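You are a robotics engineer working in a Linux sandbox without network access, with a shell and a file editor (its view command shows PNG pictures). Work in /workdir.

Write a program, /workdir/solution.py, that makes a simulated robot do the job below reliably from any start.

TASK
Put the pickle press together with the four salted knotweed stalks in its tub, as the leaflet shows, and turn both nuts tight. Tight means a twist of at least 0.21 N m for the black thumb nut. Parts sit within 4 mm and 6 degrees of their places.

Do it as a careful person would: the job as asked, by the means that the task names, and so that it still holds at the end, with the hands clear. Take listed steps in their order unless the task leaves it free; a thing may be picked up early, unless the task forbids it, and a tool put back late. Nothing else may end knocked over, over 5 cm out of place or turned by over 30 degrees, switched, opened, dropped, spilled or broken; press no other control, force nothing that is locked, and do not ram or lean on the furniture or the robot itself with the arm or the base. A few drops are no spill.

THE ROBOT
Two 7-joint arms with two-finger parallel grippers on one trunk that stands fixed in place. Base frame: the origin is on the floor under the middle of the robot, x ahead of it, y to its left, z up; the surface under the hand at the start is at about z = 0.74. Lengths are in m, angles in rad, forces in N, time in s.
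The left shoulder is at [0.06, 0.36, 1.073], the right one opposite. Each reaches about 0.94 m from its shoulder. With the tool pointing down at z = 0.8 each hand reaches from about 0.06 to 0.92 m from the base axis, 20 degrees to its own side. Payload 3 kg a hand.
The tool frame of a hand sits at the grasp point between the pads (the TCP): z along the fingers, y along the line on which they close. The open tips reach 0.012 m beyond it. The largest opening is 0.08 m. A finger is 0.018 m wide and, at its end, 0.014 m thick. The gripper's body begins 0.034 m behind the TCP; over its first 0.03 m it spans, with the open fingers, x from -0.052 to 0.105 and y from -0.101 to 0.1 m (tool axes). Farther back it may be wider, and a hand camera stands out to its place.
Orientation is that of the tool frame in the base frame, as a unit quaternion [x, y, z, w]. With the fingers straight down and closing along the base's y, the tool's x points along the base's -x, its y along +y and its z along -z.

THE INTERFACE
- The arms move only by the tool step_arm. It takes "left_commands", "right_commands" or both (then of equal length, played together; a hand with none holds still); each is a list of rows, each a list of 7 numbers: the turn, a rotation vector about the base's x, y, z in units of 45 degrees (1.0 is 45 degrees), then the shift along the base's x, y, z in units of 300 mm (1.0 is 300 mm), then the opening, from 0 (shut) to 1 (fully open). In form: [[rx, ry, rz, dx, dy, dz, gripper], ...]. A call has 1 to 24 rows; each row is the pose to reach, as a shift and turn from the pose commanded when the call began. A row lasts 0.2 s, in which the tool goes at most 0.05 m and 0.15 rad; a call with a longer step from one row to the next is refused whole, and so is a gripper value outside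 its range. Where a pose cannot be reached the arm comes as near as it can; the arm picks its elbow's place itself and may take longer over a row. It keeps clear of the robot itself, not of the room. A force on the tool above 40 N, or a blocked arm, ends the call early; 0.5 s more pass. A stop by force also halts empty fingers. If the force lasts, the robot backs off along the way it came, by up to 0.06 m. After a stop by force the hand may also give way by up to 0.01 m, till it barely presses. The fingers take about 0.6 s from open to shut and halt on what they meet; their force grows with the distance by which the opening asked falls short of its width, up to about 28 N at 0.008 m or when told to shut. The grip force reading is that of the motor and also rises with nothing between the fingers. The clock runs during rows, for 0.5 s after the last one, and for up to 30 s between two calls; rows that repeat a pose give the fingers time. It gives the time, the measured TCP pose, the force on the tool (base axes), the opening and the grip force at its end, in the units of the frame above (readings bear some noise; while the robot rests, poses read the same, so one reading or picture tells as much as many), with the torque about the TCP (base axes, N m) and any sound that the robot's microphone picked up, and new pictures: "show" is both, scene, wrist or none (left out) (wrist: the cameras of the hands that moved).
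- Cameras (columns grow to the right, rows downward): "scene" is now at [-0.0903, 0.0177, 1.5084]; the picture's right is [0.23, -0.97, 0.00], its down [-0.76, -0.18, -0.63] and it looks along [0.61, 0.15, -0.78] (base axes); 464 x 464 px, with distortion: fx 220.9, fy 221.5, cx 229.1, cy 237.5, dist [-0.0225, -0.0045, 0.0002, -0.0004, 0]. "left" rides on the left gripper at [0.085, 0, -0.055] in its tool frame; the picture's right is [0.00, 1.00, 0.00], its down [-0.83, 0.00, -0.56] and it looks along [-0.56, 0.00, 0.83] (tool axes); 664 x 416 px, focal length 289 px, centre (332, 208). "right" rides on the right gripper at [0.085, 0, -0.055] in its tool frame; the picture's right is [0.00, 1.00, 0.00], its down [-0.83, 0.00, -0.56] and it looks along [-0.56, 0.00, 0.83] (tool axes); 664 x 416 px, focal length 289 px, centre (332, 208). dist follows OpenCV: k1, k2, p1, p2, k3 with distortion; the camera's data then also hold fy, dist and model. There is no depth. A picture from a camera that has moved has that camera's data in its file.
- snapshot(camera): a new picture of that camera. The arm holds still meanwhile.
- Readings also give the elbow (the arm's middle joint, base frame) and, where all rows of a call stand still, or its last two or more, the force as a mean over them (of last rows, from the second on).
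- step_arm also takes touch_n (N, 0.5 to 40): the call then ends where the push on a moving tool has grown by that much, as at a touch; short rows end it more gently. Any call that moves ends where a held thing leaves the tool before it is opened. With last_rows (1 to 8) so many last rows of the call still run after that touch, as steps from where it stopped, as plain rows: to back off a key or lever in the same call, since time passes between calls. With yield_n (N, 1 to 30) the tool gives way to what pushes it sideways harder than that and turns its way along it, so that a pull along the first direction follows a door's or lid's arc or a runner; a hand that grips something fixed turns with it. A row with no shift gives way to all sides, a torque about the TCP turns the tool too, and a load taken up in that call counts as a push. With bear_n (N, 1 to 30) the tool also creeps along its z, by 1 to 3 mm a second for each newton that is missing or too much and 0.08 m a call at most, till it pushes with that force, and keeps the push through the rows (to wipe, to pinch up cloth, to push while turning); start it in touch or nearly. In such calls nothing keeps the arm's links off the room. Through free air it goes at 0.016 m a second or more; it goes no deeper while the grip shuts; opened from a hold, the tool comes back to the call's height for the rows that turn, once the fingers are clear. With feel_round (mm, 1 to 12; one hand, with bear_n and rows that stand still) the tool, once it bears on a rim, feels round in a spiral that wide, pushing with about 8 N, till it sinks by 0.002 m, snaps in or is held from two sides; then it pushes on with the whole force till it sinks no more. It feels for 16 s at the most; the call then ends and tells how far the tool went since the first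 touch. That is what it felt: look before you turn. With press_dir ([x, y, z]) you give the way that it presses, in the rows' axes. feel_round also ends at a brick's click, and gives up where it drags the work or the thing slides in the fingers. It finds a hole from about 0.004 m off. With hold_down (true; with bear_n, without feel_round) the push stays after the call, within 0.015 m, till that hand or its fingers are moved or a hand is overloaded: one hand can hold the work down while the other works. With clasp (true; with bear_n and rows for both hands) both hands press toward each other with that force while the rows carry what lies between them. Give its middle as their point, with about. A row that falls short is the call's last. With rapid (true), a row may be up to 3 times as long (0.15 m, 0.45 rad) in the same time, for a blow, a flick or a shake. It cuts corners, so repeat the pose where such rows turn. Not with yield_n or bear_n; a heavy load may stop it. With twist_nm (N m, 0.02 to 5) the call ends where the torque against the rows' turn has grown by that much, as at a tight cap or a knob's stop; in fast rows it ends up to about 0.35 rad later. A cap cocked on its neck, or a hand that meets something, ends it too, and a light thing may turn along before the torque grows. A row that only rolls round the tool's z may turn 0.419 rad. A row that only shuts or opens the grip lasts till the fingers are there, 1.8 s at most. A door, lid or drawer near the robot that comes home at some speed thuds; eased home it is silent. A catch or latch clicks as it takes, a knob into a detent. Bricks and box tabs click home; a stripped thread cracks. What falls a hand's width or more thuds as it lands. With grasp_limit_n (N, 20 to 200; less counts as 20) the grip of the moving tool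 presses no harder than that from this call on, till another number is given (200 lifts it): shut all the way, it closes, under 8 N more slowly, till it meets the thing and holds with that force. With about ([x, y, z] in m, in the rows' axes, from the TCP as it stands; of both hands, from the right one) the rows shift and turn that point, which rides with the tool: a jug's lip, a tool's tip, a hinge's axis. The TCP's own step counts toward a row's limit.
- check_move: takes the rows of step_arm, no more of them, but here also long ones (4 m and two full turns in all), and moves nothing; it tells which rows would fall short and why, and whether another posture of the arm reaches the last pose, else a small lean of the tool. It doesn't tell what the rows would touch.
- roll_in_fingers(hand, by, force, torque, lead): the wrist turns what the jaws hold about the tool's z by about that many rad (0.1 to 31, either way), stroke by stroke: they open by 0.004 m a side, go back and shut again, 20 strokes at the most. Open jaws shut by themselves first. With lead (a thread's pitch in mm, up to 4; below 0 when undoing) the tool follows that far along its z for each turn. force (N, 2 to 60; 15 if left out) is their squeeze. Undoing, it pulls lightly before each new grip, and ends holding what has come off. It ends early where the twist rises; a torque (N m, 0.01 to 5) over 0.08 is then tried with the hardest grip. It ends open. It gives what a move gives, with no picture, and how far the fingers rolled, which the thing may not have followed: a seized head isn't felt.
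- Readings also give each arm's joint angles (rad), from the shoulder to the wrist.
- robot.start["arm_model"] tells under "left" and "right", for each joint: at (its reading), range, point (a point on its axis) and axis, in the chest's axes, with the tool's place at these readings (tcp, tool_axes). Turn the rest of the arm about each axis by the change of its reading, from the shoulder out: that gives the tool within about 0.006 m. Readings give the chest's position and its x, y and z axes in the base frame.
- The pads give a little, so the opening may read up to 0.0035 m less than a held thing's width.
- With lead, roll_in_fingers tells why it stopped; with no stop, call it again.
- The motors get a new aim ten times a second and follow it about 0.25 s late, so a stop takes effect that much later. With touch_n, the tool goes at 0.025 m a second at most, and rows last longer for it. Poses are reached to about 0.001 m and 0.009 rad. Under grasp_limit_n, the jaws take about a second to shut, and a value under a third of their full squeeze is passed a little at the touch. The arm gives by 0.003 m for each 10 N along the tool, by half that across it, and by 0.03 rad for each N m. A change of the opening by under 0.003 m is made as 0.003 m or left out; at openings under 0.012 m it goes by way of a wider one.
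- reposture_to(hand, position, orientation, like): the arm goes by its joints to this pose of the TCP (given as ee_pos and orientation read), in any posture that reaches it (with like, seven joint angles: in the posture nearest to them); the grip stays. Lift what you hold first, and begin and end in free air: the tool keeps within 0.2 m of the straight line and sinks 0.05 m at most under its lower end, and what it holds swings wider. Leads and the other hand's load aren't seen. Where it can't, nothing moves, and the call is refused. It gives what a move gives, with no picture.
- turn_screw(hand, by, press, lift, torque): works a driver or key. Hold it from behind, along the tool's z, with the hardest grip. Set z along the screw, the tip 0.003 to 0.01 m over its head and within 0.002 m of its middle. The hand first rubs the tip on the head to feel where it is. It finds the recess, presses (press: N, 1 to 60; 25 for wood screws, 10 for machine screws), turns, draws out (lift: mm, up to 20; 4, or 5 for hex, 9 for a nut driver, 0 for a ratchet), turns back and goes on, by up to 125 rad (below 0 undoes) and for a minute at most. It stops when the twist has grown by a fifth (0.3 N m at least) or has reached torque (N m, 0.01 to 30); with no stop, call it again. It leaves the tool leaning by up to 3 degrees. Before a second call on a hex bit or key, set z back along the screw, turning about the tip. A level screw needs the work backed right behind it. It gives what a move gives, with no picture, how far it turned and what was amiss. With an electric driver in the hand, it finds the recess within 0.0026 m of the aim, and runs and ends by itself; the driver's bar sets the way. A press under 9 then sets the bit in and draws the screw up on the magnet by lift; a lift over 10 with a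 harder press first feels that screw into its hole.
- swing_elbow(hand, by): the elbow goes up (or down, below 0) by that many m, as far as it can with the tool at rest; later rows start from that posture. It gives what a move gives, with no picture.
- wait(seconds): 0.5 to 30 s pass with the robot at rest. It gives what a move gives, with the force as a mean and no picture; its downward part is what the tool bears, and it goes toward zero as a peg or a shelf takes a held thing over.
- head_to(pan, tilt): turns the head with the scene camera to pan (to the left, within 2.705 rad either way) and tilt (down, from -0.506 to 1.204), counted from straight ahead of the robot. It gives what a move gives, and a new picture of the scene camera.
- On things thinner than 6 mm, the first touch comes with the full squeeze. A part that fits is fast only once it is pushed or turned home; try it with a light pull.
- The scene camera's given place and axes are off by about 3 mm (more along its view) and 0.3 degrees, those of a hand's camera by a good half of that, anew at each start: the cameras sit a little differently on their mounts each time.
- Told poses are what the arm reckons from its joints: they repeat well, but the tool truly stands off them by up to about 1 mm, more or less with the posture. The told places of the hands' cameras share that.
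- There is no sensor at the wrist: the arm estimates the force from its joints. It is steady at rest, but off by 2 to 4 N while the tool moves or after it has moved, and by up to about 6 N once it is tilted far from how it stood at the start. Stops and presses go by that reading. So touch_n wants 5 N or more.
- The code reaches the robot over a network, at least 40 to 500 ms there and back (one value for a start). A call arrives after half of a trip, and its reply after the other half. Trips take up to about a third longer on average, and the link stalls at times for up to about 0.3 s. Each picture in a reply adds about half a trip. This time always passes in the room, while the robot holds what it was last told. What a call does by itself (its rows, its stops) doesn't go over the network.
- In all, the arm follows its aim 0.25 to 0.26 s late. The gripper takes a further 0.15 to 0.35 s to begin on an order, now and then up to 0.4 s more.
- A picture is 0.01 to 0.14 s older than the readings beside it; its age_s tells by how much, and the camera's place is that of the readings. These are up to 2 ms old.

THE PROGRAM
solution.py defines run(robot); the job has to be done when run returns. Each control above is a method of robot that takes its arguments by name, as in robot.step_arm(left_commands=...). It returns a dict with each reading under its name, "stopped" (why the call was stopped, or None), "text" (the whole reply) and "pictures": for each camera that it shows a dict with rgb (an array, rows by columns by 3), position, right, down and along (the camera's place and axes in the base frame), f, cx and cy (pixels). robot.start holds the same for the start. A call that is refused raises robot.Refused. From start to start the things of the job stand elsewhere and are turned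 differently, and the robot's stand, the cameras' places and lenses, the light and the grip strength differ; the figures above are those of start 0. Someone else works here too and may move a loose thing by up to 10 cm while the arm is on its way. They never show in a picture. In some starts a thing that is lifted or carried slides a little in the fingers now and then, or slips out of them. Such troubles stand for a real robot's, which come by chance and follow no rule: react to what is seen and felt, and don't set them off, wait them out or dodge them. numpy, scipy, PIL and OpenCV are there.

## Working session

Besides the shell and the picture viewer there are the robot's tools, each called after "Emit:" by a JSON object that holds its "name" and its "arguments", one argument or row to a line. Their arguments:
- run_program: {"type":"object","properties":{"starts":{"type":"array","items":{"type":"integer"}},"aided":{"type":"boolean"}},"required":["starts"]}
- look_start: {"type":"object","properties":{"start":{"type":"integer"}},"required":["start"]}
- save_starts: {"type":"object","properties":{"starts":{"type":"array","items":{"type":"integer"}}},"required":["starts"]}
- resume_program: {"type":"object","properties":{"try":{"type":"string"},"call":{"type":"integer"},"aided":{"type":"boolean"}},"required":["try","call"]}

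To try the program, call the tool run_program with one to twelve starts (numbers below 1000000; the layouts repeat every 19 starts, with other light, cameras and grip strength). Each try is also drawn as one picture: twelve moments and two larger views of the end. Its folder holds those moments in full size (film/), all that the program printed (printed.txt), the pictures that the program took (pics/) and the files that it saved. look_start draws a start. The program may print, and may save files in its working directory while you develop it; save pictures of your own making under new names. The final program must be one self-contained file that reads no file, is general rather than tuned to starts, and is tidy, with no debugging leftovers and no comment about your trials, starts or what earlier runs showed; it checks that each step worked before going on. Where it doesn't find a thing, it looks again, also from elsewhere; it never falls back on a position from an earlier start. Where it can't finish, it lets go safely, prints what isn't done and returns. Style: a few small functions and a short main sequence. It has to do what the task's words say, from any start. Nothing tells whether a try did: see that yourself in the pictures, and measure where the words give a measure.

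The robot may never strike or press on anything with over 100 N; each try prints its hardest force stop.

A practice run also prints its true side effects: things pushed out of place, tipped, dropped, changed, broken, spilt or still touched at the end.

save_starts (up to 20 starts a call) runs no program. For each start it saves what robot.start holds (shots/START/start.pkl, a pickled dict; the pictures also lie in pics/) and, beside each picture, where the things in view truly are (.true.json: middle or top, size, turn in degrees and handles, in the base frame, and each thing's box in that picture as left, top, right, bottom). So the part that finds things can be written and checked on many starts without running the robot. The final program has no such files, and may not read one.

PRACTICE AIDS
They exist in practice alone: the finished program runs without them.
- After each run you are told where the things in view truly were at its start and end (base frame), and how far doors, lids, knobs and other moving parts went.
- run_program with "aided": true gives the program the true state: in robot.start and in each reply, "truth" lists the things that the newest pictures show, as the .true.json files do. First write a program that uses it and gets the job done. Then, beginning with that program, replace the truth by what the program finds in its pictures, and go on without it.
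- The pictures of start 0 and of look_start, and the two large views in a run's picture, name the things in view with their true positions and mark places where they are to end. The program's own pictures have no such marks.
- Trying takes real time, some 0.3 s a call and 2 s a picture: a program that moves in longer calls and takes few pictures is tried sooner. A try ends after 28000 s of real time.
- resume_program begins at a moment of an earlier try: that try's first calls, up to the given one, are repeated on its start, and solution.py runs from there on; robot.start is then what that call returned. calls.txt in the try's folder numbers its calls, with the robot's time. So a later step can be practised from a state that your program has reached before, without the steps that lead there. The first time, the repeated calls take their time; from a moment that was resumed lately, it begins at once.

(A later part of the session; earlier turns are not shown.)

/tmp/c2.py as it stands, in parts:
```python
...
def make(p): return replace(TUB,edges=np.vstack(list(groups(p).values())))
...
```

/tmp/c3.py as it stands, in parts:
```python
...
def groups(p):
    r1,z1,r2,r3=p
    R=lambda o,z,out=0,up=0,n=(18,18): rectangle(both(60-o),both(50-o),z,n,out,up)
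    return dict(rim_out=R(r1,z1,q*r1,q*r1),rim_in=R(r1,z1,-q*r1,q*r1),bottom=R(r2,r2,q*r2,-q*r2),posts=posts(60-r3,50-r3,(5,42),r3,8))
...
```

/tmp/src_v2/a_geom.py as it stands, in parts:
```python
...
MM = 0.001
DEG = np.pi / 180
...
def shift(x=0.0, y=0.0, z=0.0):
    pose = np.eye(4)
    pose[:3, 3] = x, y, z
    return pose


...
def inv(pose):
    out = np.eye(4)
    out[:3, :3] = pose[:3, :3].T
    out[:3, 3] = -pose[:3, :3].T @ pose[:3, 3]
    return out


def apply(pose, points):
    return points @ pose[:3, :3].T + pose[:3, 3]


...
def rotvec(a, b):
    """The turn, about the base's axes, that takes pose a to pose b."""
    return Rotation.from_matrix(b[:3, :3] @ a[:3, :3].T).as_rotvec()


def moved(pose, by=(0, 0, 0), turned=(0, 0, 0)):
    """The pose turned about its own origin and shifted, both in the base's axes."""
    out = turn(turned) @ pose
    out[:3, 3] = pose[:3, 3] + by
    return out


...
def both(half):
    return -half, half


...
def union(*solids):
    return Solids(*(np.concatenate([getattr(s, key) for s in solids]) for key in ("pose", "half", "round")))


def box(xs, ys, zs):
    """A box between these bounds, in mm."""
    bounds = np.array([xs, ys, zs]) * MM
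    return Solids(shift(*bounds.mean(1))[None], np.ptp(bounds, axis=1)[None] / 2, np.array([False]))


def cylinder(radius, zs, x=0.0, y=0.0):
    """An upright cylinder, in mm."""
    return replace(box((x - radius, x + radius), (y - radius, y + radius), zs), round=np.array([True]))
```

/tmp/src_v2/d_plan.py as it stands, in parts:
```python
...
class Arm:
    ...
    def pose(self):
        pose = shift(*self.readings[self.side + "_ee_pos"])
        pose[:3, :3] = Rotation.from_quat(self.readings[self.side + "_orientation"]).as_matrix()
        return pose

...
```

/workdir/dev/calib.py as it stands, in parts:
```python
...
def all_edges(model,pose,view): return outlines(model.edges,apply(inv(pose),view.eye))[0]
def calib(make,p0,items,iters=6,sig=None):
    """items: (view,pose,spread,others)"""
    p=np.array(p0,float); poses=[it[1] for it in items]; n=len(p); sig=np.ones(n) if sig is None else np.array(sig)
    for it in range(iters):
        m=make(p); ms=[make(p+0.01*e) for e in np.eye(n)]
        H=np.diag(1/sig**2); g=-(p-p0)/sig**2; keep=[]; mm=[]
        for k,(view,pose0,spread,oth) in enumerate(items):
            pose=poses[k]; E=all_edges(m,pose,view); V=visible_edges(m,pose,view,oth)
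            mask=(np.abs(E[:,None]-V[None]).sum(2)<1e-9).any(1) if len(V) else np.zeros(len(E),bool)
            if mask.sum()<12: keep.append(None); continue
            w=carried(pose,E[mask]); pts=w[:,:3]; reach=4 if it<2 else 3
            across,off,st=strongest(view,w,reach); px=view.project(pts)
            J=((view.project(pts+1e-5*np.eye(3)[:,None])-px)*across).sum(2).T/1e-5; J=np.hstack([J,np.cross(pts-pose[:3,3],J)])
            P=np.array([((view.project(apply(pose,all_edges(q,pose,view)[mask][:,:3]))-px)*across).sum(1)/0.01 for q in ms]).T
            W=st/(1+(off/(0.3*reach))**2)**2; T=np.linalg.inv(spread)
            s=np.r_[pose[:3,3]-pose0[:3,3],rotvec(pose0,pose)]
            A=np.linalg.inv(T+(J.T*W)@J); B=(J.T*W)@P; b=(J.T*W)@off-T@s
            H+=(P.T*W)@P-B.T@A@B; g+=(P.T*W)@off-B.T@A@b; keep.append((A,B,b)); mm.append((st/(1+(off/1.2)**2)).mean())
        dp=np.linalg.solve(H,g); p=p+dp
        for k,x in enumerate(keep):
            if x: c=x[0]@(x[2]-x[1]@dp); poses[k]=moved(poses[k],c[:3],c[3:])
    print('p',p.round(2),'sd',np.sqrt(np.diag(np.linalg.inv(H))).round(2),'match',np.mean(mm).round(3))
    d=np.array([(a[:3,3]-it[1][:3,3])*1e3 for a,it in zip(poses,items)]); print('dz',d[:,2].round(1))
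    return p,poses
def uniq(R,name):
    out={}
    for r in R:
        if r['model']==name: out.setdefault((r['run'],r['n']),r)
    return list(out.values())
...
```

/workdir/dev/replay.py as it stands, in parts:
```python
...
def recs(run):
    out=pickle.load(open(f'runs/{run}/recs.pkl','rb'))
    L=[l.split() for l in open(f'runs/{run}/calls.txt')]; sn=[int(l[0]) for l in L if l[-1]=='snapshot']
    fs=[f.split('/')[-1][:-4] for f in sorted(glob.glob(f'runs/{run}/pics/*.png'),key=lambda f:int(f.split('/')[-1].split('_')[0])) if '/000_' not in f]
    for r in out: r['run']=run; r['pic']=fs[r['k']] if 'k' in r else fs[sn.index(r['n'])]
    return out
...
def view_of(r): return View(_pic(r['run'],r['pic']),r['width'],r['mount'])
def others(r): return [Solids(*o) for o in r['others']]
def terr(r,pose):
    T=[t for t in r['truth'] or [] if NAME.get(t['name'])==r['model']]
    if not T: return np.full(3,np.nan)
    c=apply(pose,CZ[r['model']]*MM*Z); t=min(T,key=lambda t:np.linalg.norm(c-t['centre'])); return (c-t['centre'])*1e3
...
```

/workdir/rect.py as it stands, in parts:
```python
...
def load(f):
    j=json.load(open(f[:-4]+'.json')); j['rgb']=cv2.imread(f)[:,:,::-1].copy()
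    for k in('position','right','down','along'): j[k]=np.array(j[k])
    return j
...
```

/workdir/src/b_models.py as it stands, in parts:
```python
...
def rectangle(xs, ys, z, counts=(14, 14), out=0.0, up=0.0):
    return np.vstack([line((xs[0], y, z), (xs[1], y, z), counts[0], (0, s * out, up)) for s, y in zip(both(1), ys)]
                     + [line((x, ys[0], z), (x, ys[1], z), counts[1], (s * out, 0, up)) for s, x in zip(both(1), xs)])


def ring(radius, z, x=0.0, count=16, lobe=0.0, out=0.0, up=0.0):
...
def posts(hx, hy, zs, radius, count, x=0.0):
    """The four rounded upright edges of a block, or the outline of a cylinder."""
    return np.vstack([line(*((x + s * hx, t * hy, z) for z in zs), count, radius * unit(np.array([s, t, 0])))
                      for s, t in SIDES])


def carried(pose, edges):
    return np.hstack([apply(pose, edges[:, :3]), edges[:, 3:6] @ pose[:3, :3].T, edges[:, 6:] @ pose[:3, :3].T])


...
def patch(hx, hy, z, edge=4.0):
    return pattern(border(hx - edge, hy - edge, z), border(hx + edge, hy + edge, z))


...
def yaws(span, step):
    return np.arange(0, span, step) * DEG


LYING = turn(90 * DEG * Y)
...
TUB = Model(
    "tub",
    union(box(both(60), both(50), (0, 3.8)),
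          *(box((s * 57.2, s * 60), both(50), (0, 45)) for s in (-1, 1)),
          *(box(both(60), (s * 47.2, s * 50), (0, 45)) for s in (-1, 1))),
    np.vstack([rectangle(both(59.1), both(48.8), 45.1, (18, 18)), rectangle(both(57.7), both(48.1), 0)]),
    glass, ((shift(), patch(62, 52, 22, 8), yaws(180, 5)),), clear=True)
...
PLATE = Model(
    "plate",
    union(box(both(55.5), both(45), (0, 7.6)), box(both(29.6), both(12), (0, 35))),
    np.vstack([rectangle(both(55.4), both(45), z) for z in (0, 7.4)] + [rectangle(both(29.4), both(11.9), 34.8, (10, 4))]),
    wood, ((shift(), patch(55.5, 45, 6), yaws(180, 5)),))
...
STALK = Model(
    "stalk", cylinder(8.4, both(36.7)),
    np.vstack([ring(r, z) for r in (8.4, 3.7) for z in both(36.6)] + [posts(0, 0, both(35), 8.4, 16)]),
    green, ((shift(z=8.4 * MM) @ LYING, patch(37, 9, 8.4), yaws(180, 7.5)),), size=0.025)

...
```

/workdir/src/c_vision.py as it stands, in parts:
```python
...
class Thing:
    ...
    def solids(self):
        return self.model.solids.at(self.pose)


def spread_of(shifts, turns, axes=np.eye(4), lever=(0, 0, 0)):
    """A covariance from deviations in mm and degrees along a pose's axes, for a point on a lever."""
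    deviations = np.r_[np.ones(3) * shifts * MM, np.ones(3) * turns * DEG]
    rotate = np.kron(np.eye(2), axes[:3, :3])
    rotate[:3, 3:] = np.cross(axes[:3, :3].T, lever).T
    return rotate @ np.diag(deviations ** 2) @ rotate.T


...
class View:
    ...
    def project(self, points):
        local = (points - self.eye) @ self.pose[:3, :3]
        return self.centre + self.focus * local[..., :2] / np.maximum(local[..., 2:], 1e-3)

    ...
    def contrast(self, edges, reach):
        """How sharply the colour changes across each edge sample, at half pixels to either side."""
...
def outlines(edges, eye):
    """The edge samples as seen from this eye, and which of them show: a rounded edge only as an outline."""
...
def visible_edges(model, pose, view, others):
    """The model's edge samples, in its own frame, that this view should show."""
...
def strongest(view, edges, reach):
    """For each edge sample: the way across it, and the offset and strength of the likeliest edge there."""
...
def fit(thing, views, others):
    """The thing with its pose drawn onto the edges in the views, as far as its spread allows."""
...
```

```bash
cd /workdir && python3 - <<'E'
p='src/b_models.py'; s=open(p).read()
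s=s.replace('''    np.vstack([rectangle(both(59.1), both(48.8), 45.1, (18, 18)), rectangle(both(57.7), both(48.1), 0)]),''','''    np.vstack([rectangle(both(58.5), both(48.5), 43.4, (18, 18), out, 1.06) for out in both(1.06)]
              + [rectangle(both(56.2), both(46.2), 3.8, (18, 18), 2.7, -2.7), posts(53.5, 43.5, (5, 42), 6.5, 8)]),''')
open(p,'w').write(s)
E
cat >> dev/calib.py <<'E'
np.set_printoptions(suppress=True,precision=2,linewidth=200)
q=np.sqrt(.5)
def gather(name,n=60,runs='01[12]_*',seed=0):
    R=[r for d in sorted(glob.glob('runs/'+runs)) for r in recs(d[5:])]; T=[r for r in uniq(R,name) if r['match']>.55 and np.linalg.norm(terr(r,r['out']))<4]
    rng=np.random.default_rng(seed); T=[T[i] for i in sorted(rng.permutation(len(T))[:n])]; items=[];kinds=[]
    for r in T:
        v=view_of(r); P=r['out']; e=terr(r,P)
        if name!='base' and not r['others']:
            e=v.tool[:3,:3].T@e; e[1]=0; P=moved(P,-v.tool[:3,:3]@e*MM*0.7)
            S=spread_of((.8,.4,.8),(.7,1.5,.7),v.tool,P[:3,3]-v.tool[:3,3]); k='held'
        else: P=moved(P,-e*MM*(0.5,0.5,1)); S=spread_of((1,1,.5),(.5,.5,1)); k='table'
        items.append((v,P,S,others(r))); kinds.append(k)
    return items,kinds
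def profile(M,edges,items,kinds,sel,reach=8,span=3):
    P=[]; mid=M.solids.pose[0,:3,3]
    for (v,p,s,O),k in zip(items,kinds):
        if k!=sel: continue
        e=visible_edges(replace(M,edges=edges),p,v,O)
        if len(e)<2: continue
        w=carried(p,e); across,steps,ch=v.contrast(w,reach*2)
        sg=np.sign(((v.project(w[:,:3])-v.project(apply(p,mid)))*across).sum(1)); sc=np.linalg.norm(w[:,:3]-v.eye,axis=1)/289*1e3
        for c,g,m in zip(ch,sg,sc): P.append(np.interp(np.arange(-span,span+.1,.5),np.sort(steps*(g or 1)*m),c[::int(g) or 1]))
    return len(P),(np.median(P,0)*1000).round().astype(int) if P else None
def study(M,groups,p0,sig,n=60):
    items,kinds=gather(M.name,n); make=lambda p:replace(M,edges=np.vstack(list(groups(p).values())))
    p,poses=calib(make,p0,items,iters=5,sig=sig,quiet=True); items=[(v,P,s,O) for (v,_,s,O),P in zip(items,poses)]
    for sel in sorted(set(kinds)):
        for nm,e in groups(p).items(): print('  ',sel,nm,*profile(M,e,items,kinds,sel))
    return make(p),items,kinds
def compare(models,items,kinds,reps=2):
  for sel in sorted(set(kinds)):
    for wide in (0,1):
      for name,M in models.items():
        E=[];ms=[]; rng=np.random.default_rng(1)
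        for (v,P,s,O),k in zip(items,kinds):
            if k!=sel: continue
            for _ in range(reps):
                if k=='held': S=spread_of(*(((1,0.3,0.8),(0.6,0.8,0.5)),((4,0.5,4),(1.5,8,1.5)))[wide],v.tool,P[:3,3]-v.tool[:3,3])
                else: S=(spread_of((2,2,.5),(.5,.5,2)),spread_of((4,4,2),(3,3,3)))[wide]
                c=np.linalg.cholesky(S+1e-14*np.eye(6))@rng.normal(size=6)*0.9
                f=fit(Thing(M,moved(P,c[:3],c[3:]),S),[v],O); ms.append(f.match)
                E.append(np.r_[v.tool[:3,:3].T@(f.pose[:3,3]-P[:3,3])*1e3,v.tool[:3,:3].T@rotvec(P,f.pose)/DEG])
        E=np.abs(E); print(sel,wide,name,'match',np.percentile(ms,[0,10,50]),'p50',np.median(E,0).round(1),'p90',np.percentile(E,90,axis=0).round(1))
E
sed -i "s/def calib(make,p0,items,iters=6,sig=None):/def calib(make,p0,items,iters=6,sig=None,quiet=False):/; s/; print('dz',d\[:,2\].round(1))/; quiet or print('dz',d[:,2].round(1))/" dev/calib.py
cat > /tmp/c4.py <<'E'
exec(open('dev/calib.py').read())
def G(p):
    a,b,t,r,ha,hb,hz,hr=p
    return dict(top=rectangle(both(a-r),both(b-r),t-r,(14,14),q*r,q*r),bottom=rectangle(both(a-r),both(b-r),r,(14,14),q*r,-q*r),
      htop=rectangle(both(ha-hr),both(hb-hr),hz-hr,(10,5),q*hr,q*hr),hposts=posts(ha-hr,hb-hr,(9,32),hr,4),posts=posts(a-r,b-r,(1,7),r,2))
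M,items,kinds=study(PLATE,G,[55.5,45,7.6,.6,30,12,35,2],[.5,.5,.5,.4,.5,.5,.5,1])
compare(dict(old=PLATE,new=M),items,kinds)
E
cat > /tmp/c5.py <<'E'
exec(open('dev/calib.py').read())
def G(p):
    r,h,f,b=p
    return dict(side=posts(0,0,both(34),r,16),ends=np.vstack([ring(r-f,s*(h-f),out=q*f,up=s*q*f) for s in (-1,1)]),face=np.vstack([ring(r-f,s*h) for s in (-1,1)]),bore=np.vstack([ring(b,s*h) for s in (-1,1)]))
M,items,kinds=study(STALK,G,[8.5,36.5,1.2,3.8],[.3,.5,.5,.3],90)
# radius per item
out=[]
for (v,P,S,O),k in zip(items,kinds):
    e=visible_edges(replace(STALK,edges=posts(0,0,both(30),8.5,16)),P,v,O)
    if len(e)<24: continue
    w=carried(P,e); a,off,st=strongest(v,w,4); sg=np.sign(((v.project(w[:,:3])-v.project(w[:,:3]-w[:,6:]))*a).sum(1)); sc=np.linalg.norm(w[:,:3]-v.eye,axis=1)/289*1e3
    side=(w[:,6:]@w[0,6:]>0); 
    if side.sum()>5 and (~side).sum()>5: out.append((k[0],round(8.5+(np.median((off*sg*sc)[side])+np.median((off*sg*sc)[~side]))/2,2)))
for k in 'ht': print(k,np.percentile([r for a,r in out if a==k],[5,25,50,75,95]))
compare(dict(old=STALK,new=M),items,kinds,1)
E
python3 /tmp/c4.py > /tmp/o4 2>&1 & python3 /tmp/c5.py > /tmp/o5 2>&1; wait; cat /tmp/o4 /tmp/o5
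```

```text
p [55.31 45.35  6.91  0.32 29.92 11.93 35.1   1.46] sd [0.12 0.08 0.13 0.27 0.24 0.06 0.18 0.58] match 0.849
   held top 737 [  7   7   7  12  42 134 234 124  32  10   7   7   7]
   held bottom 420 [ 25  48  23  22  45 138 169  74  23  15  20  20  21]
   held htop 240 [ 10  11  12  16  33 101 174 108  28  13  11  11  10]
   held hposts 192 [ 11  11  13  24  31  75 165  59  14  16  18  19  18]
   held posts 120 [  7   9  12  22  45 123 245 123  18   6   5   5   5]
   table top 728 [ 11  11  17  35  73 129 161 129  71  34  17  13  14]
   table bottom 350 [ 14  33  71 117 132 151 124  80  44  24  26  31  31]
   table htop 650 [ 10  13  24  50  75 123 168 106  37  19  18  20  20]
   table hposts 180 [11 13 18 29 50 76 93 66 24 17 18 19 20]
   table posts 92 [ 17  28  51  71  97 103 131 101  54  27  19  19  22]
held 0 old match [0.48 0.58 0.7 ] p50 [0.4 0.1 0.2 0.1 0.2 0.1] p90 [1.  0.3 0.6 0.4 0.5 0.3]
held 0 new match [0.44 0.69 0.82] p50 [0.2 0.1 0.2 0.1 0.1 0.1] p90 [0.6 0.3 0.5 0.4 0.4 0.2]
held 1 old match [0.4  0.56 0.72] p50 [0.5 0.1 0.2 0.2 0.3 0.1] p90 [2.3 0.5 0.8 0.7 2.1 0.3]
held 1 new match [0.31 0.74 0.88] p50 [0.1 0.1 0.1 0.1 0.1 0.1] p90 [0.7 0.4 0.2 0.5 0.3 0.2]
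table 0 old match [0.64 0.74 0.8 ] p50 [0.3 0.1 0.2 0.2 0.2 0.1] p90 [1.  0.2 0.7 0.4 0.5 0.2]
table 0 new match [0.7  0.77 0.84] p50 [0.4 0.1 0.2 0.2 0.2 0. ] p90 [1.6 0.2 0.6 0.4 0.5 0.1]
table 1 old match [0.59 0.74 0.82] p50 [0.4 0.1 0.3 0.1 0.2 0.1] p90 [1.2 0.2 1.2 0.3 0.6 0.2]
table 1 new match [0.61 0.76 0.87] p50 [0.6 0.  0.3 0.1 0.3 0.1] p90 [2.9 0.2 1.1 0.5 0.9 0.2]
p [ 8.49 36.06  1.77  3.8 ] sd [0.01 0.31 0.39 0.3 ] match 0.882
   held side 1362 [ 19  22  27  32  59 124 192 102  34  14  12  12  12]
   held ends 131 [ 19  26  30  44  76 138 181  92  25  12  12  13  12]
   held face 0 None
   held bore 0 None
   table side 1434 [ 40  42  48  59  83 122 162 122  68  34  24  26  31]
   table ends 16 [ 29  35  39  54  80 121 163 128  91  44  33  29  25]
   table face 0 None
   table bore 0 None
h [8.36 8.45 8.49 8.54 8.65]
t [8.28 8.4  8.52 8.68 9.14]
held 0 old match [0.33 0.53 0.7 ] p50 [0.2 0.2 0.2 0.3 0.3 0.3] p90 [0.8 0.4 0.7 0.7 0.9 0.6]
held 0 new match [0.35 0.61 0.82] p50 [0.3 0.2 0.3 0.3 0.3 0.3] p90 [0.8 0.4 0.6 0.7 0.8 0.6]
held 1 old match [0.55 0.62 0.78] p50 [0.8 0.3 0.6 0.5 3.1 0.6] p90 [2.7 0.9 1.5 1.3 9.6 1.5]
held 1 new match [0.67 0.79 0.88] p50 [0.4 0.3 0.3 0.5 3.  0.6] p90 [1.3 0.7 0.9 1.2 9.7 1.3]
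table 0 old match [0.54 0.68 0.83] p50 [0.2 0.2 0.3 0.3 0.2 0.3] p90 [0.7 0.6 0.8 0.8 0.7 1.1]
table 0 new match [0.45 0.66 0.9 ] p50 [0.3 0.9 0.2 0.3 0.2 0.4] p90 [1.4 2.5 0.8 0.9 0.7 1. ]
table 1 old match [0.46 0.66 0.85] p50 [0.4 0.2 0.8 1.4 1.4 0.7] p90 [2.1 0.7 1.4 3.2 3.9 2. ]
table 1 new match [0.48 0.74 0.9 ] p50 [0.7 1.8 0.9 1.3 1.2 0.8] p90 [4.3 5.3 2.3 3.4 4.4 2.1]
```

```bash
cd /workdir && python3 - <<'E'
import pickle
R=pickle.load(open('/workdir/runs/011_start11/recs.pkl','rb'))
for t in R[0]['truth']: print(t['name'],t['size'])
E
cat > /tmp/c4.py <<'E'
exec(open('dev/calib.py').read())
def G(p):
    a,b,t,z0,ha,hb,hz,hr=p; r=.3
    return dict(top=rectangle(both(a),both(b),t),bottom=rectangle(both(a-r),both(b-r),z0+r,(14,14),q*r,-q*r),
      htop=rectangle(both(ha-hr),both(hb-hr),hz-hr,(10,6),q*hr,q*hr),hposts=posts(ha-hr,hb-hr,(9,32),hr,4),posts=posts(a-r,b-r,(1,7),r,2))
M,items,kinds=study(PLATE,G,[55.3,45.2,7,0,30,12,35,1.5],[.5,.5,.5,.2,.5,.5,.5,1])
def G2(p):
    a,b,t,r,ha,hb,hz,hr=p
    return dict(top=rectangle(both(a-r),both(b-r),t-r,(14,14),q*r,q*r),bottom=rectangle(both(a-r),both(b-r),r,(14,14),q*r,-q*r),
      htop=rectangle(both(ha-hr),both(hb-hr),hz-hr,(10,5),q*hr,q*hr),hposts=posts(ha-hr,hb-hr,(9,32),hr,4),posts=posts(a-r,b-r,(1,7),r,2))
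compare(dict(sil=replace(PLATE,edges=np.vstack(list(G2([55.31,45.35,6.91,0.32,29.92,11.93,35.1,1.46]).values()))),new=M),items,kinds,3)
E
cat > /tmp/c5.py <<'E'
exec(open('dev/calib.py').read())
STALK0=STALK; STALK=replace(STALK,solids=cylinder(8.4,both(35)))
def G(p):
    r,h,f,b,g=p
    return dict(side=posts(0,0,both(34),r,16),ends=np.vstack([ring(r-f,s*(h-f),out=q*f,up=s*q*f) for s in (-1,1)]),face=np.vstack([ring(g,s*h) for s in (-1,1)]),bore=np.vstack([ring(b,s*h) for s in (-1,1)]))
M,items,kinds=study(STALK,G,[8.5,36.3,1.2,3.8,7.8],[.3,.5,.5,.3,.5],110)
compare(dict(old=STALK0,new=M),items,kinds,1)
E
python3 /tmp/c4.py > /tmp/o4 2>&1 & python3 /tmp/c5.py > /tmp/o5 2>&1; wait; cat /tmp/o4 /tmp/o5
```

```text
press base [0.215, 0.13, 0.116]
pickle tub [0.12, 0.1, 0.045]
drain grid [0.111, 0.089, 0.019]
pressing plate [0.111, 0.09, 0.036]
salted knotweed stalk [0.074, 0.017, 0.017]
salted knotweed stalk [0.074, 0.017, 0.017]
salted knotweed stalk [0.074, 0.017, 0.017]
salted knotweed stalk [0.074, 0.017, 0.017]
press bar [0.2, 0.032, 0.016]
bamboo sleeve [0.021, 0.021, 0.062]
bamboo sleeve [0.021, 0.021, 0.062]
black thumb nut [0.033, 0.029, 0.017]
black thumb nut [0.033, 0.029, 0.017]
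pickling board [0.3, 0.25, 0.018]
fittings board [0.13, 0.25, 0.026]
p [55.3  45.2   7.09  0.   29.82 11.89 35.28  1.27] sd [0.09 0.08 0.21 0.2  0.28 0.06 0.17 0.59] match 0.906
   held top 1154 [  7   7   8  11  28 106 182 100  28  18  14  12  11]
   held bottom 420 [ 37  52  20  23  67 162 141  49  23  16  18  22  21]
   held htop 511 [ 11  14  18  29  59 119 193 107  28  13  11  11  10]
   held hposts 72 [ 10  11  13  19  27  72 151  59  13  15  19  19  19]
   held posts 120 [  8   9  12  23  48 123 256 122  17   6   5   5   5]
   table top 1092 [ 10  10  15  32  67 117 160 137  89  43  22  19  18]
   table bottom 349 [ 23  52 104 144 130 117  99  61  32  24  28  30  29]
   table htop 676 [ 10  13  23  44  74 122 168 107  37  19  18  19  19]
   table hposts 68 [11 12 19 30 51 84 96 64 24 18 17 18 21]
   table posts 92 [ 21  38  63  87 109 121 122  82  40  20  18  20  24]
held 0 sil match [0.38 0.63 0.79] p50 [0.3 0.1 0.2 0.1 0.2 0.1] p90 [0.5 0.3 0.4 0.3 0.5 0.3]
held 0 new match [0.42 0.6  0.74] p50 [0.3 0.1 0.2 0.1 0.2 0.1] p90 [0.7 0.3 0.5 0.3 0.5 0.3]
held 1 sil match [0.44 0.73 0.87] p50 [0.2 0.1 0.1 0.1 0.1 0.1] p90 [0.5 0.3 0.3 0.6 0.3 0.2]
held 1 new match [0.42 0.6  0.81] p50 [0.2 0.1 0.1 0.1 0.1 0.1] p90 [2.1 0.3 0.4 0.8 0.5 0.2]
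table 0 sil match [0.7  0.77 0.85] p50 [0.6 0.1 0.2 0.1 0.2 0.1] p90 [1.5 0.2 0.6 0.3 0.7 0.1]
table 0 new match [0.6  0.73 0.81] p50 [0.2 0.1 0.2 0.1 0.2 0.1] p90 [1.2 0.2 0.6 0.3 0.7 0.1]
table 1 sil match [0.6  0.81 0.88] p50 [0.9 0.1 0.3 0.  0.3 0. ] p90 [2.7 0.1 0.9 0.2 1.  0.2]
table 1 new match [0.69 0.75 0.83] p50 [0.3 0.1 0.3 0.  0.3 0. ] p90 [1.1 0.1 0.8 0.2 1.4 0.3]
p [ 8.5  37.11  1.68  4.74  7.43] sd [0.01 0.03 0.1  0.08 0.05] match 0.733
   held side 1673 [ 19  22  26  32  60 125 191 101  34  15  12  12  12]
   held ends 245 [ 18  37  80 121 112  69  41  20  12  11  11  10  10]
   held face 341 [38 56 71 81 53 35 28 22 20 18 15 16 14]
   held bore 56 [15 13 14 15 31 70 85 87 78 86 68 49 25]
   table side 1698 [ 40  42  48  61  87 127 163 128  71  36  25  25  28]
   table ends 740 [ 11  12  18  36  83 150 181 146  84  42  28  30  30]
   table face 1121 [ 15  16  23  41  71 116 133 100  66  54  56  57  51]
   table bore 1163 [ 13  12  13  17  26  48  92 131 134 112  88  84  79]
held 0 old match [0.47 0.59 0.7 ] p50 [0.3 0.2 0.3 0.3 0.3 0.3] p90 [0.8 0.4 0.9 0.7 1.1 0.5]
held 0 new match [0.46 0.57 0.69] p50 [0.4 0.2 0.3 0.3 0.3 0.3] p90 [0.7 0.4 0.8 0.7 1.1 0.6]
held 1 old match [0.65 0.69 0.79] p50 [0.7 0.3 0.5 0.5 4.6 0.6] p90 [ 2.   0.8  1.4  1.3 10.4  1.4]
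held 1 new match [0.62 0.64 0.74] p50 [0.8 0.3 0.6 0.5 3.4 0.7] p90 [ 2.6  0.8  2.   1.3 10.8  1.6]
table 0 old match [0.62 0.7  0.83] p50 [0.2 0.1 0.3 0.3 0.3 0.4] p90 [0.6 0.4 0.7 0.9 0.6 1.3]
table 0 new match [0.51 0.6  0.71] p50 [0.2 0.1 0.3 0.3 0.3 0.4] p90 [0.7 0.5 0.7 0.9 0.6 1.9]
table 1 old match [0.58 0.69 0.86] p50 [0.4 0.1 0.7 1.5 1.6 0.9] p90 [1.3 0.4 1.9 3.7 3.4 1.9]
table 1 new match [0.43 0.59 0.7 ] p50 [0.4 0.1 0.7 1.3 1.5 0.9] p90 [1.4 0.4 2.  4.5 3.5 2.9]
```

```bash
cd /workdir && python3 - <<'E'
def edit(p,*pairs):
    s=open(p).read()
    for a,b in pairs:
        assert s.count(a)==1,(p,s.count(a),a[:60]); s=s.replace(a,b)
    open(p,'w').write(s)
def swap(p,start,end,new):
    s=open(p).read(); a=s.index(start); b=s.index(end,a) if end else len(s); open(p,'w').write(s[:a]+new+s[b:])
open('dev/ed.py','w').write('''def edit(p,*pairs):
    p='/workdir/src/'+p; s=open(p).read()
    for a,b in pairs:
        assert s.count(a)==1,(p,s.count(a),a[:60]); s=s.replace(a,b)
    open(p,'w').write(s)
def swap(p,start,end,new):
    p='/workdir/src/'+p; s=open(p).read(); a=s.index(start); b=s.index(end,a) if end else len(s); open(p,'w').write(s[:a]+new+s[b:])
''')
exec(open('dev/ed.py').read())
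edit('b_models.py',
('''    union(box(both(55.5), both(45), (0, 7.6)), box(both(29.6), both(12), (0, 35))),
    np.vstack([rectangle(both(55.4), both(45), z) for z in (0, 7.4)] + [rectangle(both(29.4), both(11.9), 34.8, (10, 4))]),''',
'''    union(box(both(55.3), both(45.2), (0, 7)), box(both(29.4), both(11.5), (0, 34.8))),
    np.vstack([rectangle(both(55), both(45), z, out=0.2, up=up) for z, up in ((0.3, -0.2), (6.7, 0.2))]
              + [rectangle(both(28.5), both(10.5), 33.7, (10, 5), 1, 1), posts(28.5, 10.5, (9, 32), 1.4, 4),
                 posts(55, 45, (1, 7), 0.3, 2)]),'''),
('''    "stalk", cylinder(8.4, both(36.7)),
    np.vstack([ring(r, z) for r in (8.4, 3.7) for z in both(36.6)] + [posts(0, 0, both(35), 8.4, 16)]),
    green, ((shift(z=8.4 * MM) @ LYING, patch(37, 9, 8.4), yaws(180, 7.5)),), size=0.025)''',
'''    "stalk", cylinder(8.5, both(36)),
    np.vstack([ring(6.8, s * 35.3, out=1.2, up=s * 1.2) for s in (-1, 1)] + [ring(7.4, z, count=8) for z in both(37)]
              + [posts(0, 0, both(34), 8.5, 16)]),
    green, ((shift(z=8.5 * MM) @ LYING, patch(37, 9, 8.5), yaws(180, 7.5)),), size=0.025)'''))
E
python3 - <<'E'
import os; os.chdir('/workdir')
exec(open('dev/calib.py').read())
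for M in (STALK,PLATE,TUB):
    R=[r for d in sorted(glob.glob('runs/01[12]_*')) for r in recs(d[5:])]; r=[r for r in uniq(R,M.name) if r['others']][1]
    v=view_of(r); e,k=outlines(M.edges,apply(inv(r['out']),v.eye)); print(M.name,len(e),k.sum(),len(visible_edges(M,r['out'],v,[])))
E
```

```text
stalk 112 58 50
plate 166 93 89
tub 248 124 118
```

```bash
cd /workdir && wc -l src/*.py dev/*.py && cat src/a_geom.py src/b_models.py
```

```text
  170 src/a_geom.py
  215 src/b_models.py
  311 src/c_vision.py
  250 src/d_plan.py
  154 src/e_job.py
  371 src/f_job.py
    8 dev/build.py
   76 dev/calib.py
   34 dev/col.py
   16 dev/col2.py
    6 dev/data.py
   14 dev/draw.py
    7 dev/ed.py
    9 dev/fing.py
   61 dev/hook.py
    9 dev/leaf.py
   16 dev/moves.py
   24 dev/replay.py
   13 dev/t_cal.py
    9 dev/t_cal2.py
   27 dev/t_det.py
   17 dev/t_map.py
   36 dev/t_plan.py
   18 dev/t_spots.py
   15 dev/t_tub.py
   17 dev/x_wander.py
 1903 total
"""Assemble the pickle press as its leaflet shows and tighten both thumb nuts.

Every part has a small 3-D model. The hand cameras find the parts by colour and
locate them by fitting the models' edges; grasps are chosen against the same models.
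"""
import itertools
from bisect import bisect
from contextlib import suppress
from copy import copy
from dataclasses import dataclass, replace
from functools import lru_cache

import cv2
import numpy as np
from scipy.optimize import linprog
from scipy.spatial.transform import Rotation

MM = 0.001
DEG = np.pi / 180
X, Y, Z = np.eye(3)
TABLE = 0.74


# ---------------------------------------------------------------- geometry

def shift(x=0.0, y=0.0, z=0.0):
    pose = np.eye(4)
    pose[:3, 3] = x, y, z
    return pose


def turn(vector):
    pose = np.eye(4)
    pose[:3, :3] = cv2.Rodrigues(np.asarray(vector, float))[0]
    return pose


def inv(pose):
    out = np.eye(4)
    out[:3, :3] = pose[:3, :3].T
    out[:3, 3] = -pose[:3, :3].T @ pose[:3, 3]
    return out


def apply(pose, points):
    return points @ pose[:3, :3].T + pose[:3, 3]


def unit(v):
    return v / np.maximum(np.linalg.norm(v, axis=-1, keepdims=True), 1e-12)


def angle(a, b):
    return np.arccos(np.clip(unit(a) @ unit(b), -1, 1))


def wrap(a, period=2 * np.pi):
    return (a + period / 2) % period - period / 2


def rotvec(a, b):
    """The turn, about the base's axes, that takes pose a to pose b."""
    return Rotation.from_matrix(b[:3, :3] @ a[:3, :3].T).as_rotvec()


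def moved(pose, by=(0, 0, 0), turned=(0, 0, 0)):
    """The pose turned about its own origin and shifted, both in the base's axes."""
    out = turn(turned) @ pose
    out[:3, 3] = pose[:3, 3] + by
    return out


def raised(pose, by):
    return moved(pose, by * Z)


def backed(tool, by):
    return tool @ shift(z=-by)


def heading(pose):
    return np.arctan2(pose[1, 0], pose[0, 0])


def gap(a, b):
    return np.linalg.norm(a[:3, 3] - b[:3, 3])


def both(half):
    return -half, half


def ramp(value, zero, one):
    return np.clip((value - zero) / (one - zero), 0, 1)


@dataclass
class Solids:
    """Boxes and cylinders (along z), each given by its middle's pose and its half sizes."""
    pose: np.ndarray
    half: np.ndarray
    round: np.ndarray

    def at(self, pose):
        return Solids(pose @ self.pose, self.half, self.round)

    def first(self):
        return Solids(self.pose[:1], self.half[:1], self.round[:1])

    def local(self, points):
        return (points - self.pose[:, None, :3, 3]) @ self.pose[:, :3, :3]

    def outside(self, points):
        """Signed distances, solids by points."""
        q = np.abs(self.local(points))
        q[self.round, :, 0] = np.hypot(q[self.round, :, 0], q[self.round, :, 1])
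        q[self.round, :, 1] = -1
        q -= self.half[:, None]
        deepest = np.maximum(np.maximum(q[..., 0], q[..., 1]), q[..., 2])
        q = np.maximum(q, 0)
        return np.sqrt(np.einsum("snk,snk->sn", q, q)) + np.minimum(deepest, 0)

    def distance(self, points):
        return self.outside(points).min(0, initial=1)

    def near(self, points, reach):
        """Those of the solids that come within this reach of any of the points."""
        keep = self.outside(points).min(1) < reach
        return Solids(self.pose[keep], self.half[keep], self.round[keep])

    def entry(self, starts, ends):
        """How far along each ray it first enters a solid: below 1 if before its end."""
        origin = self.local(np.atleast_2d(starts))
        ray = self.local(ends) - origin + 1e-12
        half = self.half[:, None] - 0.25 * MM
        a, b = (-half - origin) / ray, (half - origin) / ray
        enter, leave = np.minimum(a, b).max(2), np.maximum(a, b).min(2)
        square = (ray[..., :2] ** 2).sum(2)
        mid = -(ray[..., :2] * origin[..., :2]).sum(2) / square
        spread = mid ** 2 - ((origin[..., :2] ** 2).sum(2) - half[..., 0] ** 2) / square
        root = np.where(self.round[:, None], np.sqrt(np.maximum(spread, 0)), np.inf)
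        enter, leave = np.maximum(enter, mid - root), np.minimum(leave, mid + root)
        return np.where((enter < leave) & (leave > 0), enter, 1).min(0, initial=1)

    def skin(self, step):
        """Points all over the surfaces, about a step apart."""
        out = []
        for pose, half, is_round in zip(self.pose, self.half, self.round):
            axes = [np.linspace(-1, 1, int(np.ceil(2 * h / step)) + 1) for h in half]
            q = np.stack(np.meshgrid(*axes), -1).reshape(-1, 3)
            q = q[np.abs(q).max(1) == 1]
            if is_round:
                q[:, :2] = unit(q[:, :2]) * np.abs(q[:, :2]).max(1, keepdims=True)
            out.append(apply(pose, q * half))
        return np.vstack(out)


def union(*solids):
    return Solids(*(np.concatenate([getattr(s, key) for s in solids]) for key in ("pose", "half", "round")))


def box(xs, ys, zs):
    """A box between these bounds, in mm."""
    bounds = np.array([xs, ys, zs]) * MM
    return Solids(shift(*bounds.mean(1))[None], np.ptp(bounds, axis=1)[None] / 2, np.array([False]))


def cylinder(radius, zs, x=0.0, y=0.0):
    """An upright cylinder, in mm."""
    return replace(box((x - radius, x + radius), (y - radius, y + radius), zs), round=np.array([True]))


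# ---------------------------------------------------------------- models (sizes in mm)

SIDES = tuple(itertools.product((-1, 1), repeat=2))


def line(a, b, count, bulge=(0, 0, 0)):
    """Samples along an edge. A row holds a point, the edge's direction and, if the edge is
    rounded, the way from the middle of the rounding to its crest."""
    a, b = np.array(a) * MM, np.array(b) * MM
    share = 0.04 + 0.92 * (np.arange(count)[:, None] + 0.5) / count
    return np.hstack([a + share * (b - a), np.tile(np.r_[unit(b - a), np.array(bulge) * MM], (count, 1))])


def rectangle(xs, ys, z, counts=(14, 14), out=0.0, up=0.0):
    return np.vstack([line((xs[0], y, z), (xs[1], y, z), counts[0], (0, s * out, up)) for s, y in zip(both(1), ys)]
                     + [line((x, ys[0], z), (x, ys[1], z), counts[1], (s * out, 0, up)) for s, x in zip(both(1), xs)])


def ring(radius, z, x=0.0, count=16, lobe=0.0, out=0.0, up=0.0):
    def at(a):
        r = radius + lobe * np.cos(6 * a)
        return np.stack([x + r * np.cos(a), r * np.sin(a), np.full(count, z)], 1) * MM
    a = np.arange(count) * 2 * np.pi / count
    along = unit(at(a + 1e-3) - at(a - 1e-3))
    return np.hstack([at(a), along, (out * np.cross(along, Z) + up * Z) * MM])


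def posts(hx, hy, zs, radius, count, x=0.0):
    """The four rounded upright edges of a block, or the outline of a cylinder."""
    return np.vstack([line(*((x + s * hx, t * hy, z) for z in zs), count, radius * unit(np.array([s, t, 0])))
                      for s, t in SIDES])


def carried(pose, edges):
    return np.hstack([apply(pose, edges[:, :3]), edges[:, 3:6] @ pose[:3, :3].T, edges[:, 6:] @ pose[:3, :3].T])


def pattern(inside, outside):
    """Points (mm) that should and should not have a thing's colour, with their weights."""
    return np.vstack([np.c_[np.array(points) * MM, np.full(len(points), sign / len(points))]
                      for points, sign in ((inside, 1), (outside, -1))])


def border(hx, hy, z, x=0.0):
    nx, ny = (int(np.clip(h / 7, 2, 7)) for h in (hx, hy))
    return rectangle((x - hx, x + hx), both(hy), z, (nx, ny))[:, :3] / MM


def patch(hx, hy, z, edge=4.0):
    return pattern(border(hx - edge, hy - edge, z), border(hx + edge, hy + edge, z))


def circles(radii, levels):
    return np.vstack([ring(r, z, count=8)[:, :3] / MM for r in radii for z in levels])


def wood(red, yellow, light):
    return ramp(red, 0.03, 0.09)


def pine(red, yellow, light):
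    return ramp(yellow, 0.07, 0.15) * ramp(red, 0.09, 0.05)


def green(red, yellow, light):
    return ramp(red, -0.12, -0.22) * ramp(red + 0.55 * yellow, 0.06, 0.02)


def bamboo(red, yellow, light):
    return ramp(red, -0.01, -0.06) * ramp(yellow, 0.2, 0.3) * ramp(red + 0.55 * yellow, 0.02, 0.06)


def glass(red, yellow, light):
    return np.clip(-red / 0.05, -0.5, 1.5) * ramp(yellow, 0.3, 0.2) * ramp(light, -1.4, -1.0)


def white(red, yellow, light):
    return np.clip(light, -1, 0.7) / 0.5 - 3 * np.abs(yellow)


def black(red, yellow, light):
    return np.clip(-light, -0.7, 1.2) - 2 * np.clip(yellow, 0, 0.6)


@dataclass(eq=False)
class Model:
    name: str
    solids: Solids
    edges: np.ndarray
    cue: object = None                 # how well a colour suits it
    stances: tuple = ()                # (pose on a level top, colour pattern, yaws to try)
    clear: bool = False                # can be seen through
    size: float = 0.05                 # the half size that its distance is judged by

    @property
    def large(self):
        return self.size > 0.07


def yaws(span, step):
    return np.arange(0, span, step) * DEG


LYING = turn(90 * DEG * Y)
LEAN = shift(0, -3 * MM, 4 * MM) @ turn(57.2 * DEG * X)
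ROD_X, ROD_TOP, BASE_TOP = 83, 115, 19

BASE = Model(
    "base",
    union(box(both(106.9), both(64.7), (0, BASE_TOP)),
          *(box((s * 61.3, s * 66.1), both(56.2), (BASE_TOP, 27)) for s in (-1, 1)),
          *(box((s * 30, s * 61.3), (t * 51.2, t * 56.2), (BASE_TOP, 27)) for s, t in SIDES),
          *(cylinder(3.9, (BASE_TOP, ROD_TOP), s * ROD_X) for s in (-1, 1))),
    np.vstack([rectangle(both(x), both(64.6), z, (22, 16)) for x, z in ((106.7, 0), (107, 18.8))]
              + [line((s * x, -50, 27.1), (s * x, 50, 27.1), 8) for s in (-1, 1) for x in (61.1, 66)]
              + [line((s * 32, t * y, 27.1), (s * 60, t * y, 27.1), 3) for s, t in SIDES for y in (51.2, 56.2)]
              + [ring(3.8, 114.8, x, 8) for x in both(ROD_X)] + [posts(0, 0, (25, 113), 3.8, 16, x) for x in both(ROD_X)]),
    wood, ((shift(), patch(107, 65, 14, 5), yaws(180, 4)),), size=0.08)

TUB = Model(
    "tub",
    union(box(both(60), both(50), (0, 3.8)),
          *(box((s * 57.2, s * 60), both(50), (0, 45)) for s in (-1, 1)),
          *(box(both(60), (s * 47.2, s * 50), (0, 45)) for s in (-1, 1))),
    np.vstack([rectangle(both(58.5), both(48.5), 43.4, (18, 18), out, 1.06) for out in both(1.06)]
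              + [rectangle(both(56.2), both(46.2), 3.8, (18, 18), 2.7, -2.7), posts(53.5, 43.5, (5, 42), 6.5, 8)]),
    glass, ((shift(), patch(62, 52, 22, 8), yaws(180, 5)),), clear=True)

GRID = Model(
    "grid",
    union(box(both(55.4), both(44.1), (0, 4.1)), box(both(3.3), both(42.2), (0, 19)),
          *(box((s * a, s * b), both(44.1), (0, 11.9)) for s in (-1, 1) for a, b in ((22.7, 29.2), (48.8, 55.4))),
          *(box(both(55.4), (s * 40.9, s * 44.1), (0, 11.9)) for s in (-1, 1))),
    np.vstack([rectangle(both(55.3), both(44), 11.9), rectangle(both(3.3), both(42.2), 19, (1, 10))]
              + [line((s * x, -38, 11.9), (s * x, 38, 11.9), 8) for s in (-1, 1) for x in (22.7, 29.2, 48.8)]
              + [line((s * a, t * 40.9, 11.9), (s * (a + 17), t * 40.9, 11.9), 3) for s, t in SIDES for a in (4, 30)]
              + [rectangle((x - 1.9, x + 1.9), both(30), 4.1, (1, 5)) for x in (-39, -13, 13, 39)]),
    white, ((shift(), pattern([(x, y, 12) for x in (-52, -26, 0, 26, 52) for y in (-36, -18, 0, 18, 36)]
                              + [(x, y, 12) for x in (-39, -13, 13, 39) for y in both(42)],
                              [(x, y, 4) for x in (-39, -13, 13, 39) for y in (-26, -13, 0, 13, 26)]
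                              + list(border(60, 49, 4))), yaws(180, 4)),))

PLATE = Model(
    "plate",
    union(box(both(55.3), both(45.2), (0, 7)), box(both(29.4), both(11.5), (0, 34.8))),
    np.vstack([rectangle(both(55), both(45), z, out=0.2, up=up) for z, up in ((0.3, -0.2), (6.7, 0.2))]
              + [rectangle(both(28.5), both(10.5), 33.7, (10, 5), 1, 1), posts(28.5, 10.5, (9, 32), 1.4, 4),
                 posts(55, 45, (1, 7), 0.3, 2)]),
    wood, ((shift(), patch(55.5, 45, 6), yaws(180, 5)),))

BAR = Model(
    "bar", box(both(99.8), both(15.8), (0, 15.8)),
    np.vstack([rectangle(both(99.7), both(15.8), z, (26, 6)) for z in (0, 15.7)]
              + [ring(4.6, 15.7, s * ROD_X) for s in (-1, 1)]),
    wood, ((shift(), patch(100, 16, 10, 5), yaws(180, 3)),))

SLEEVE = Model(
    "sleeve", cylinder(10.4, both(30.2)),
    np.vstack([ring(r, s * z) for r, z in ((10.4, 30.2), (4.4, 30.8)) for s in (-1, 1)] + [posts(0, 0, both(29), 10.5, 16)]),
    bamboo, ((shift(z=30.7 * MM), pattern(circles([5], (12, 30, 48)), circles([17], (12, 30, 48))), (0,)),
             (shift(z=10.4 * MM) @ LYING, patch(30.5, 10.4, 10, 4.5), yaws(180, 10))), size=0.02)

STALK = Model(
    "stalk", cylinder(8.5, both(36)),
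    np.vstack([ring(6.8, s * 35.3, out=1.2, up=s * 1.2) for s in (-1, 1)] + [ring(7.4, z, count=8) for z in both(37)]
              + [posts(0, 0, both(34), 8.5, 16)]),
    green, ((shift(z=8.5 * MM) @ LYING, patch(37, 9, 8.5), yaws(180, 7.5)),), size=0.025)

NUT_MARKS = pattern(circles([12], [15]), circles((5, 7, 22), [15]))
KEELED = shift(-7 * MM, 0, 7.2 * MM) @ turn(51 * DEG * Y)
NUT = Model(
    "nut", union(cylinder(15, (7.9, 16.8)), cylinder(9.3, (0, 7.9))),
    np.vstack([ring(15.9, z, 0, 36, 0.9) for z in (8, 16)] + [ring(r, z) for r, z in ((4, 17.2), (8.3, 17.2), (9.3, 0))]),
    black, ((shift(), NUT_MARKS, (0,)),
            (shift(z=17 * MM) @ turn(180 * DEG * X), NUT_MARKS, (0,)),
            (KEELED, pattern(apply(KEELED, ring(12, 16)[:, :3]) / MM, apply(KEELED, ring(6, 17)[:, :3]) / MM),
             yaws(360, 20))), size=0.015)

BOARD = Model(
    "pickling board",
    union(box(both(150), both(125), (0, 9)),
          *(box((x - 3, x + 3), (y - 6, y + 6), (9, 17)) for x in (53, 97) for y in range(-1, 112, 28))),
    np.vstack([rectangle(both(150), both(125), z, (24, 24)) for z in (0, 8)]),
    pine, ((shift(), patch(150, 125, 8, 6), yaws(180, 3) - np.pi),), size=0.1)

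TRAY = Model(
    "fittings board",
    union(box(both(64.6), both(124.6), (0, 9)), *(cylinder(4, (9, 26), -30, y) for y in (35, 90))),
    np.vstack([rectangle(both(64.5), both(124.5), z, (14, 24)) for z in (0, 8.5)]),
    pine, ((shift(), patch(65, 125, 8, 6), yaws(180, 3) - np.pi),), size=0.1)

LEAFLET = Model(
    "leaflet",
    union(box(both(210), (-2, 310), (-4, 0)).at(LEAN), box(both(210), (60, 195), (0, 90))),
    carried(LEAN, np.vstack([rectangle(both(210), (0, 305), 0, (20, 20)), rectangle((43, 156.6), (10.7, 79.4), 0)])),
    wood, ((shift(), pattern(*(apply(LEAN, np.array([(x, y, 0) for x, y in points]) * MM) / MM for points in (
        [(x, y) for x in (55, 100, 145) for y in (20, 70)] + [(-135, 45), (-70, 20)]
        + [(x + dx, 115) for x in (-152, -50, 50, 152) for dx in (-28, 28)],
        [(x, y) for x in (-180, -25, 30, 170) for y in (20, 70)] + [(x, 115) for x in (-101, 0, 101)]))),
        yaws(84, 3) - 132 * DEG),), size=0.1)

PADS = Model(
    "pads", box(both(1), both(1), both(1)),
    np.vstack([line((a[0], s * a[1], a[2]), (b[0], s * b[1], b[2]), 8) for s in (-1, 1) for a, b in (
        ((8.8, 40.4, 9.4), (8.8, 49, 9.4)), ((8.8, 49.3, 9.3), (8.8, 49.3, -5.4)),
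        ((8, 48.1, -5.8), (-8.5, 48.4, -5.6)), ((-8.8, 47.9, -5.6), (-8.8, 40.9, -5.6)))]), size=0.2)


def fingers(opening):
    """Both fingers in the tool's frame."""
    a = opening / 2 / MM
    return union(*(box(both(hx), (s * (a + inner), s * (a + outer)), zs) for s in (-1, 1) for hx, inner, outer, zs in (
        (9, 0, 14.3, (-6, 12)), (9.5, 5, 18.5, (-12, -6)), (10, 9, 22.5, (-18, -12)), (10.5, 10, 27, (-36, -18)))))
```

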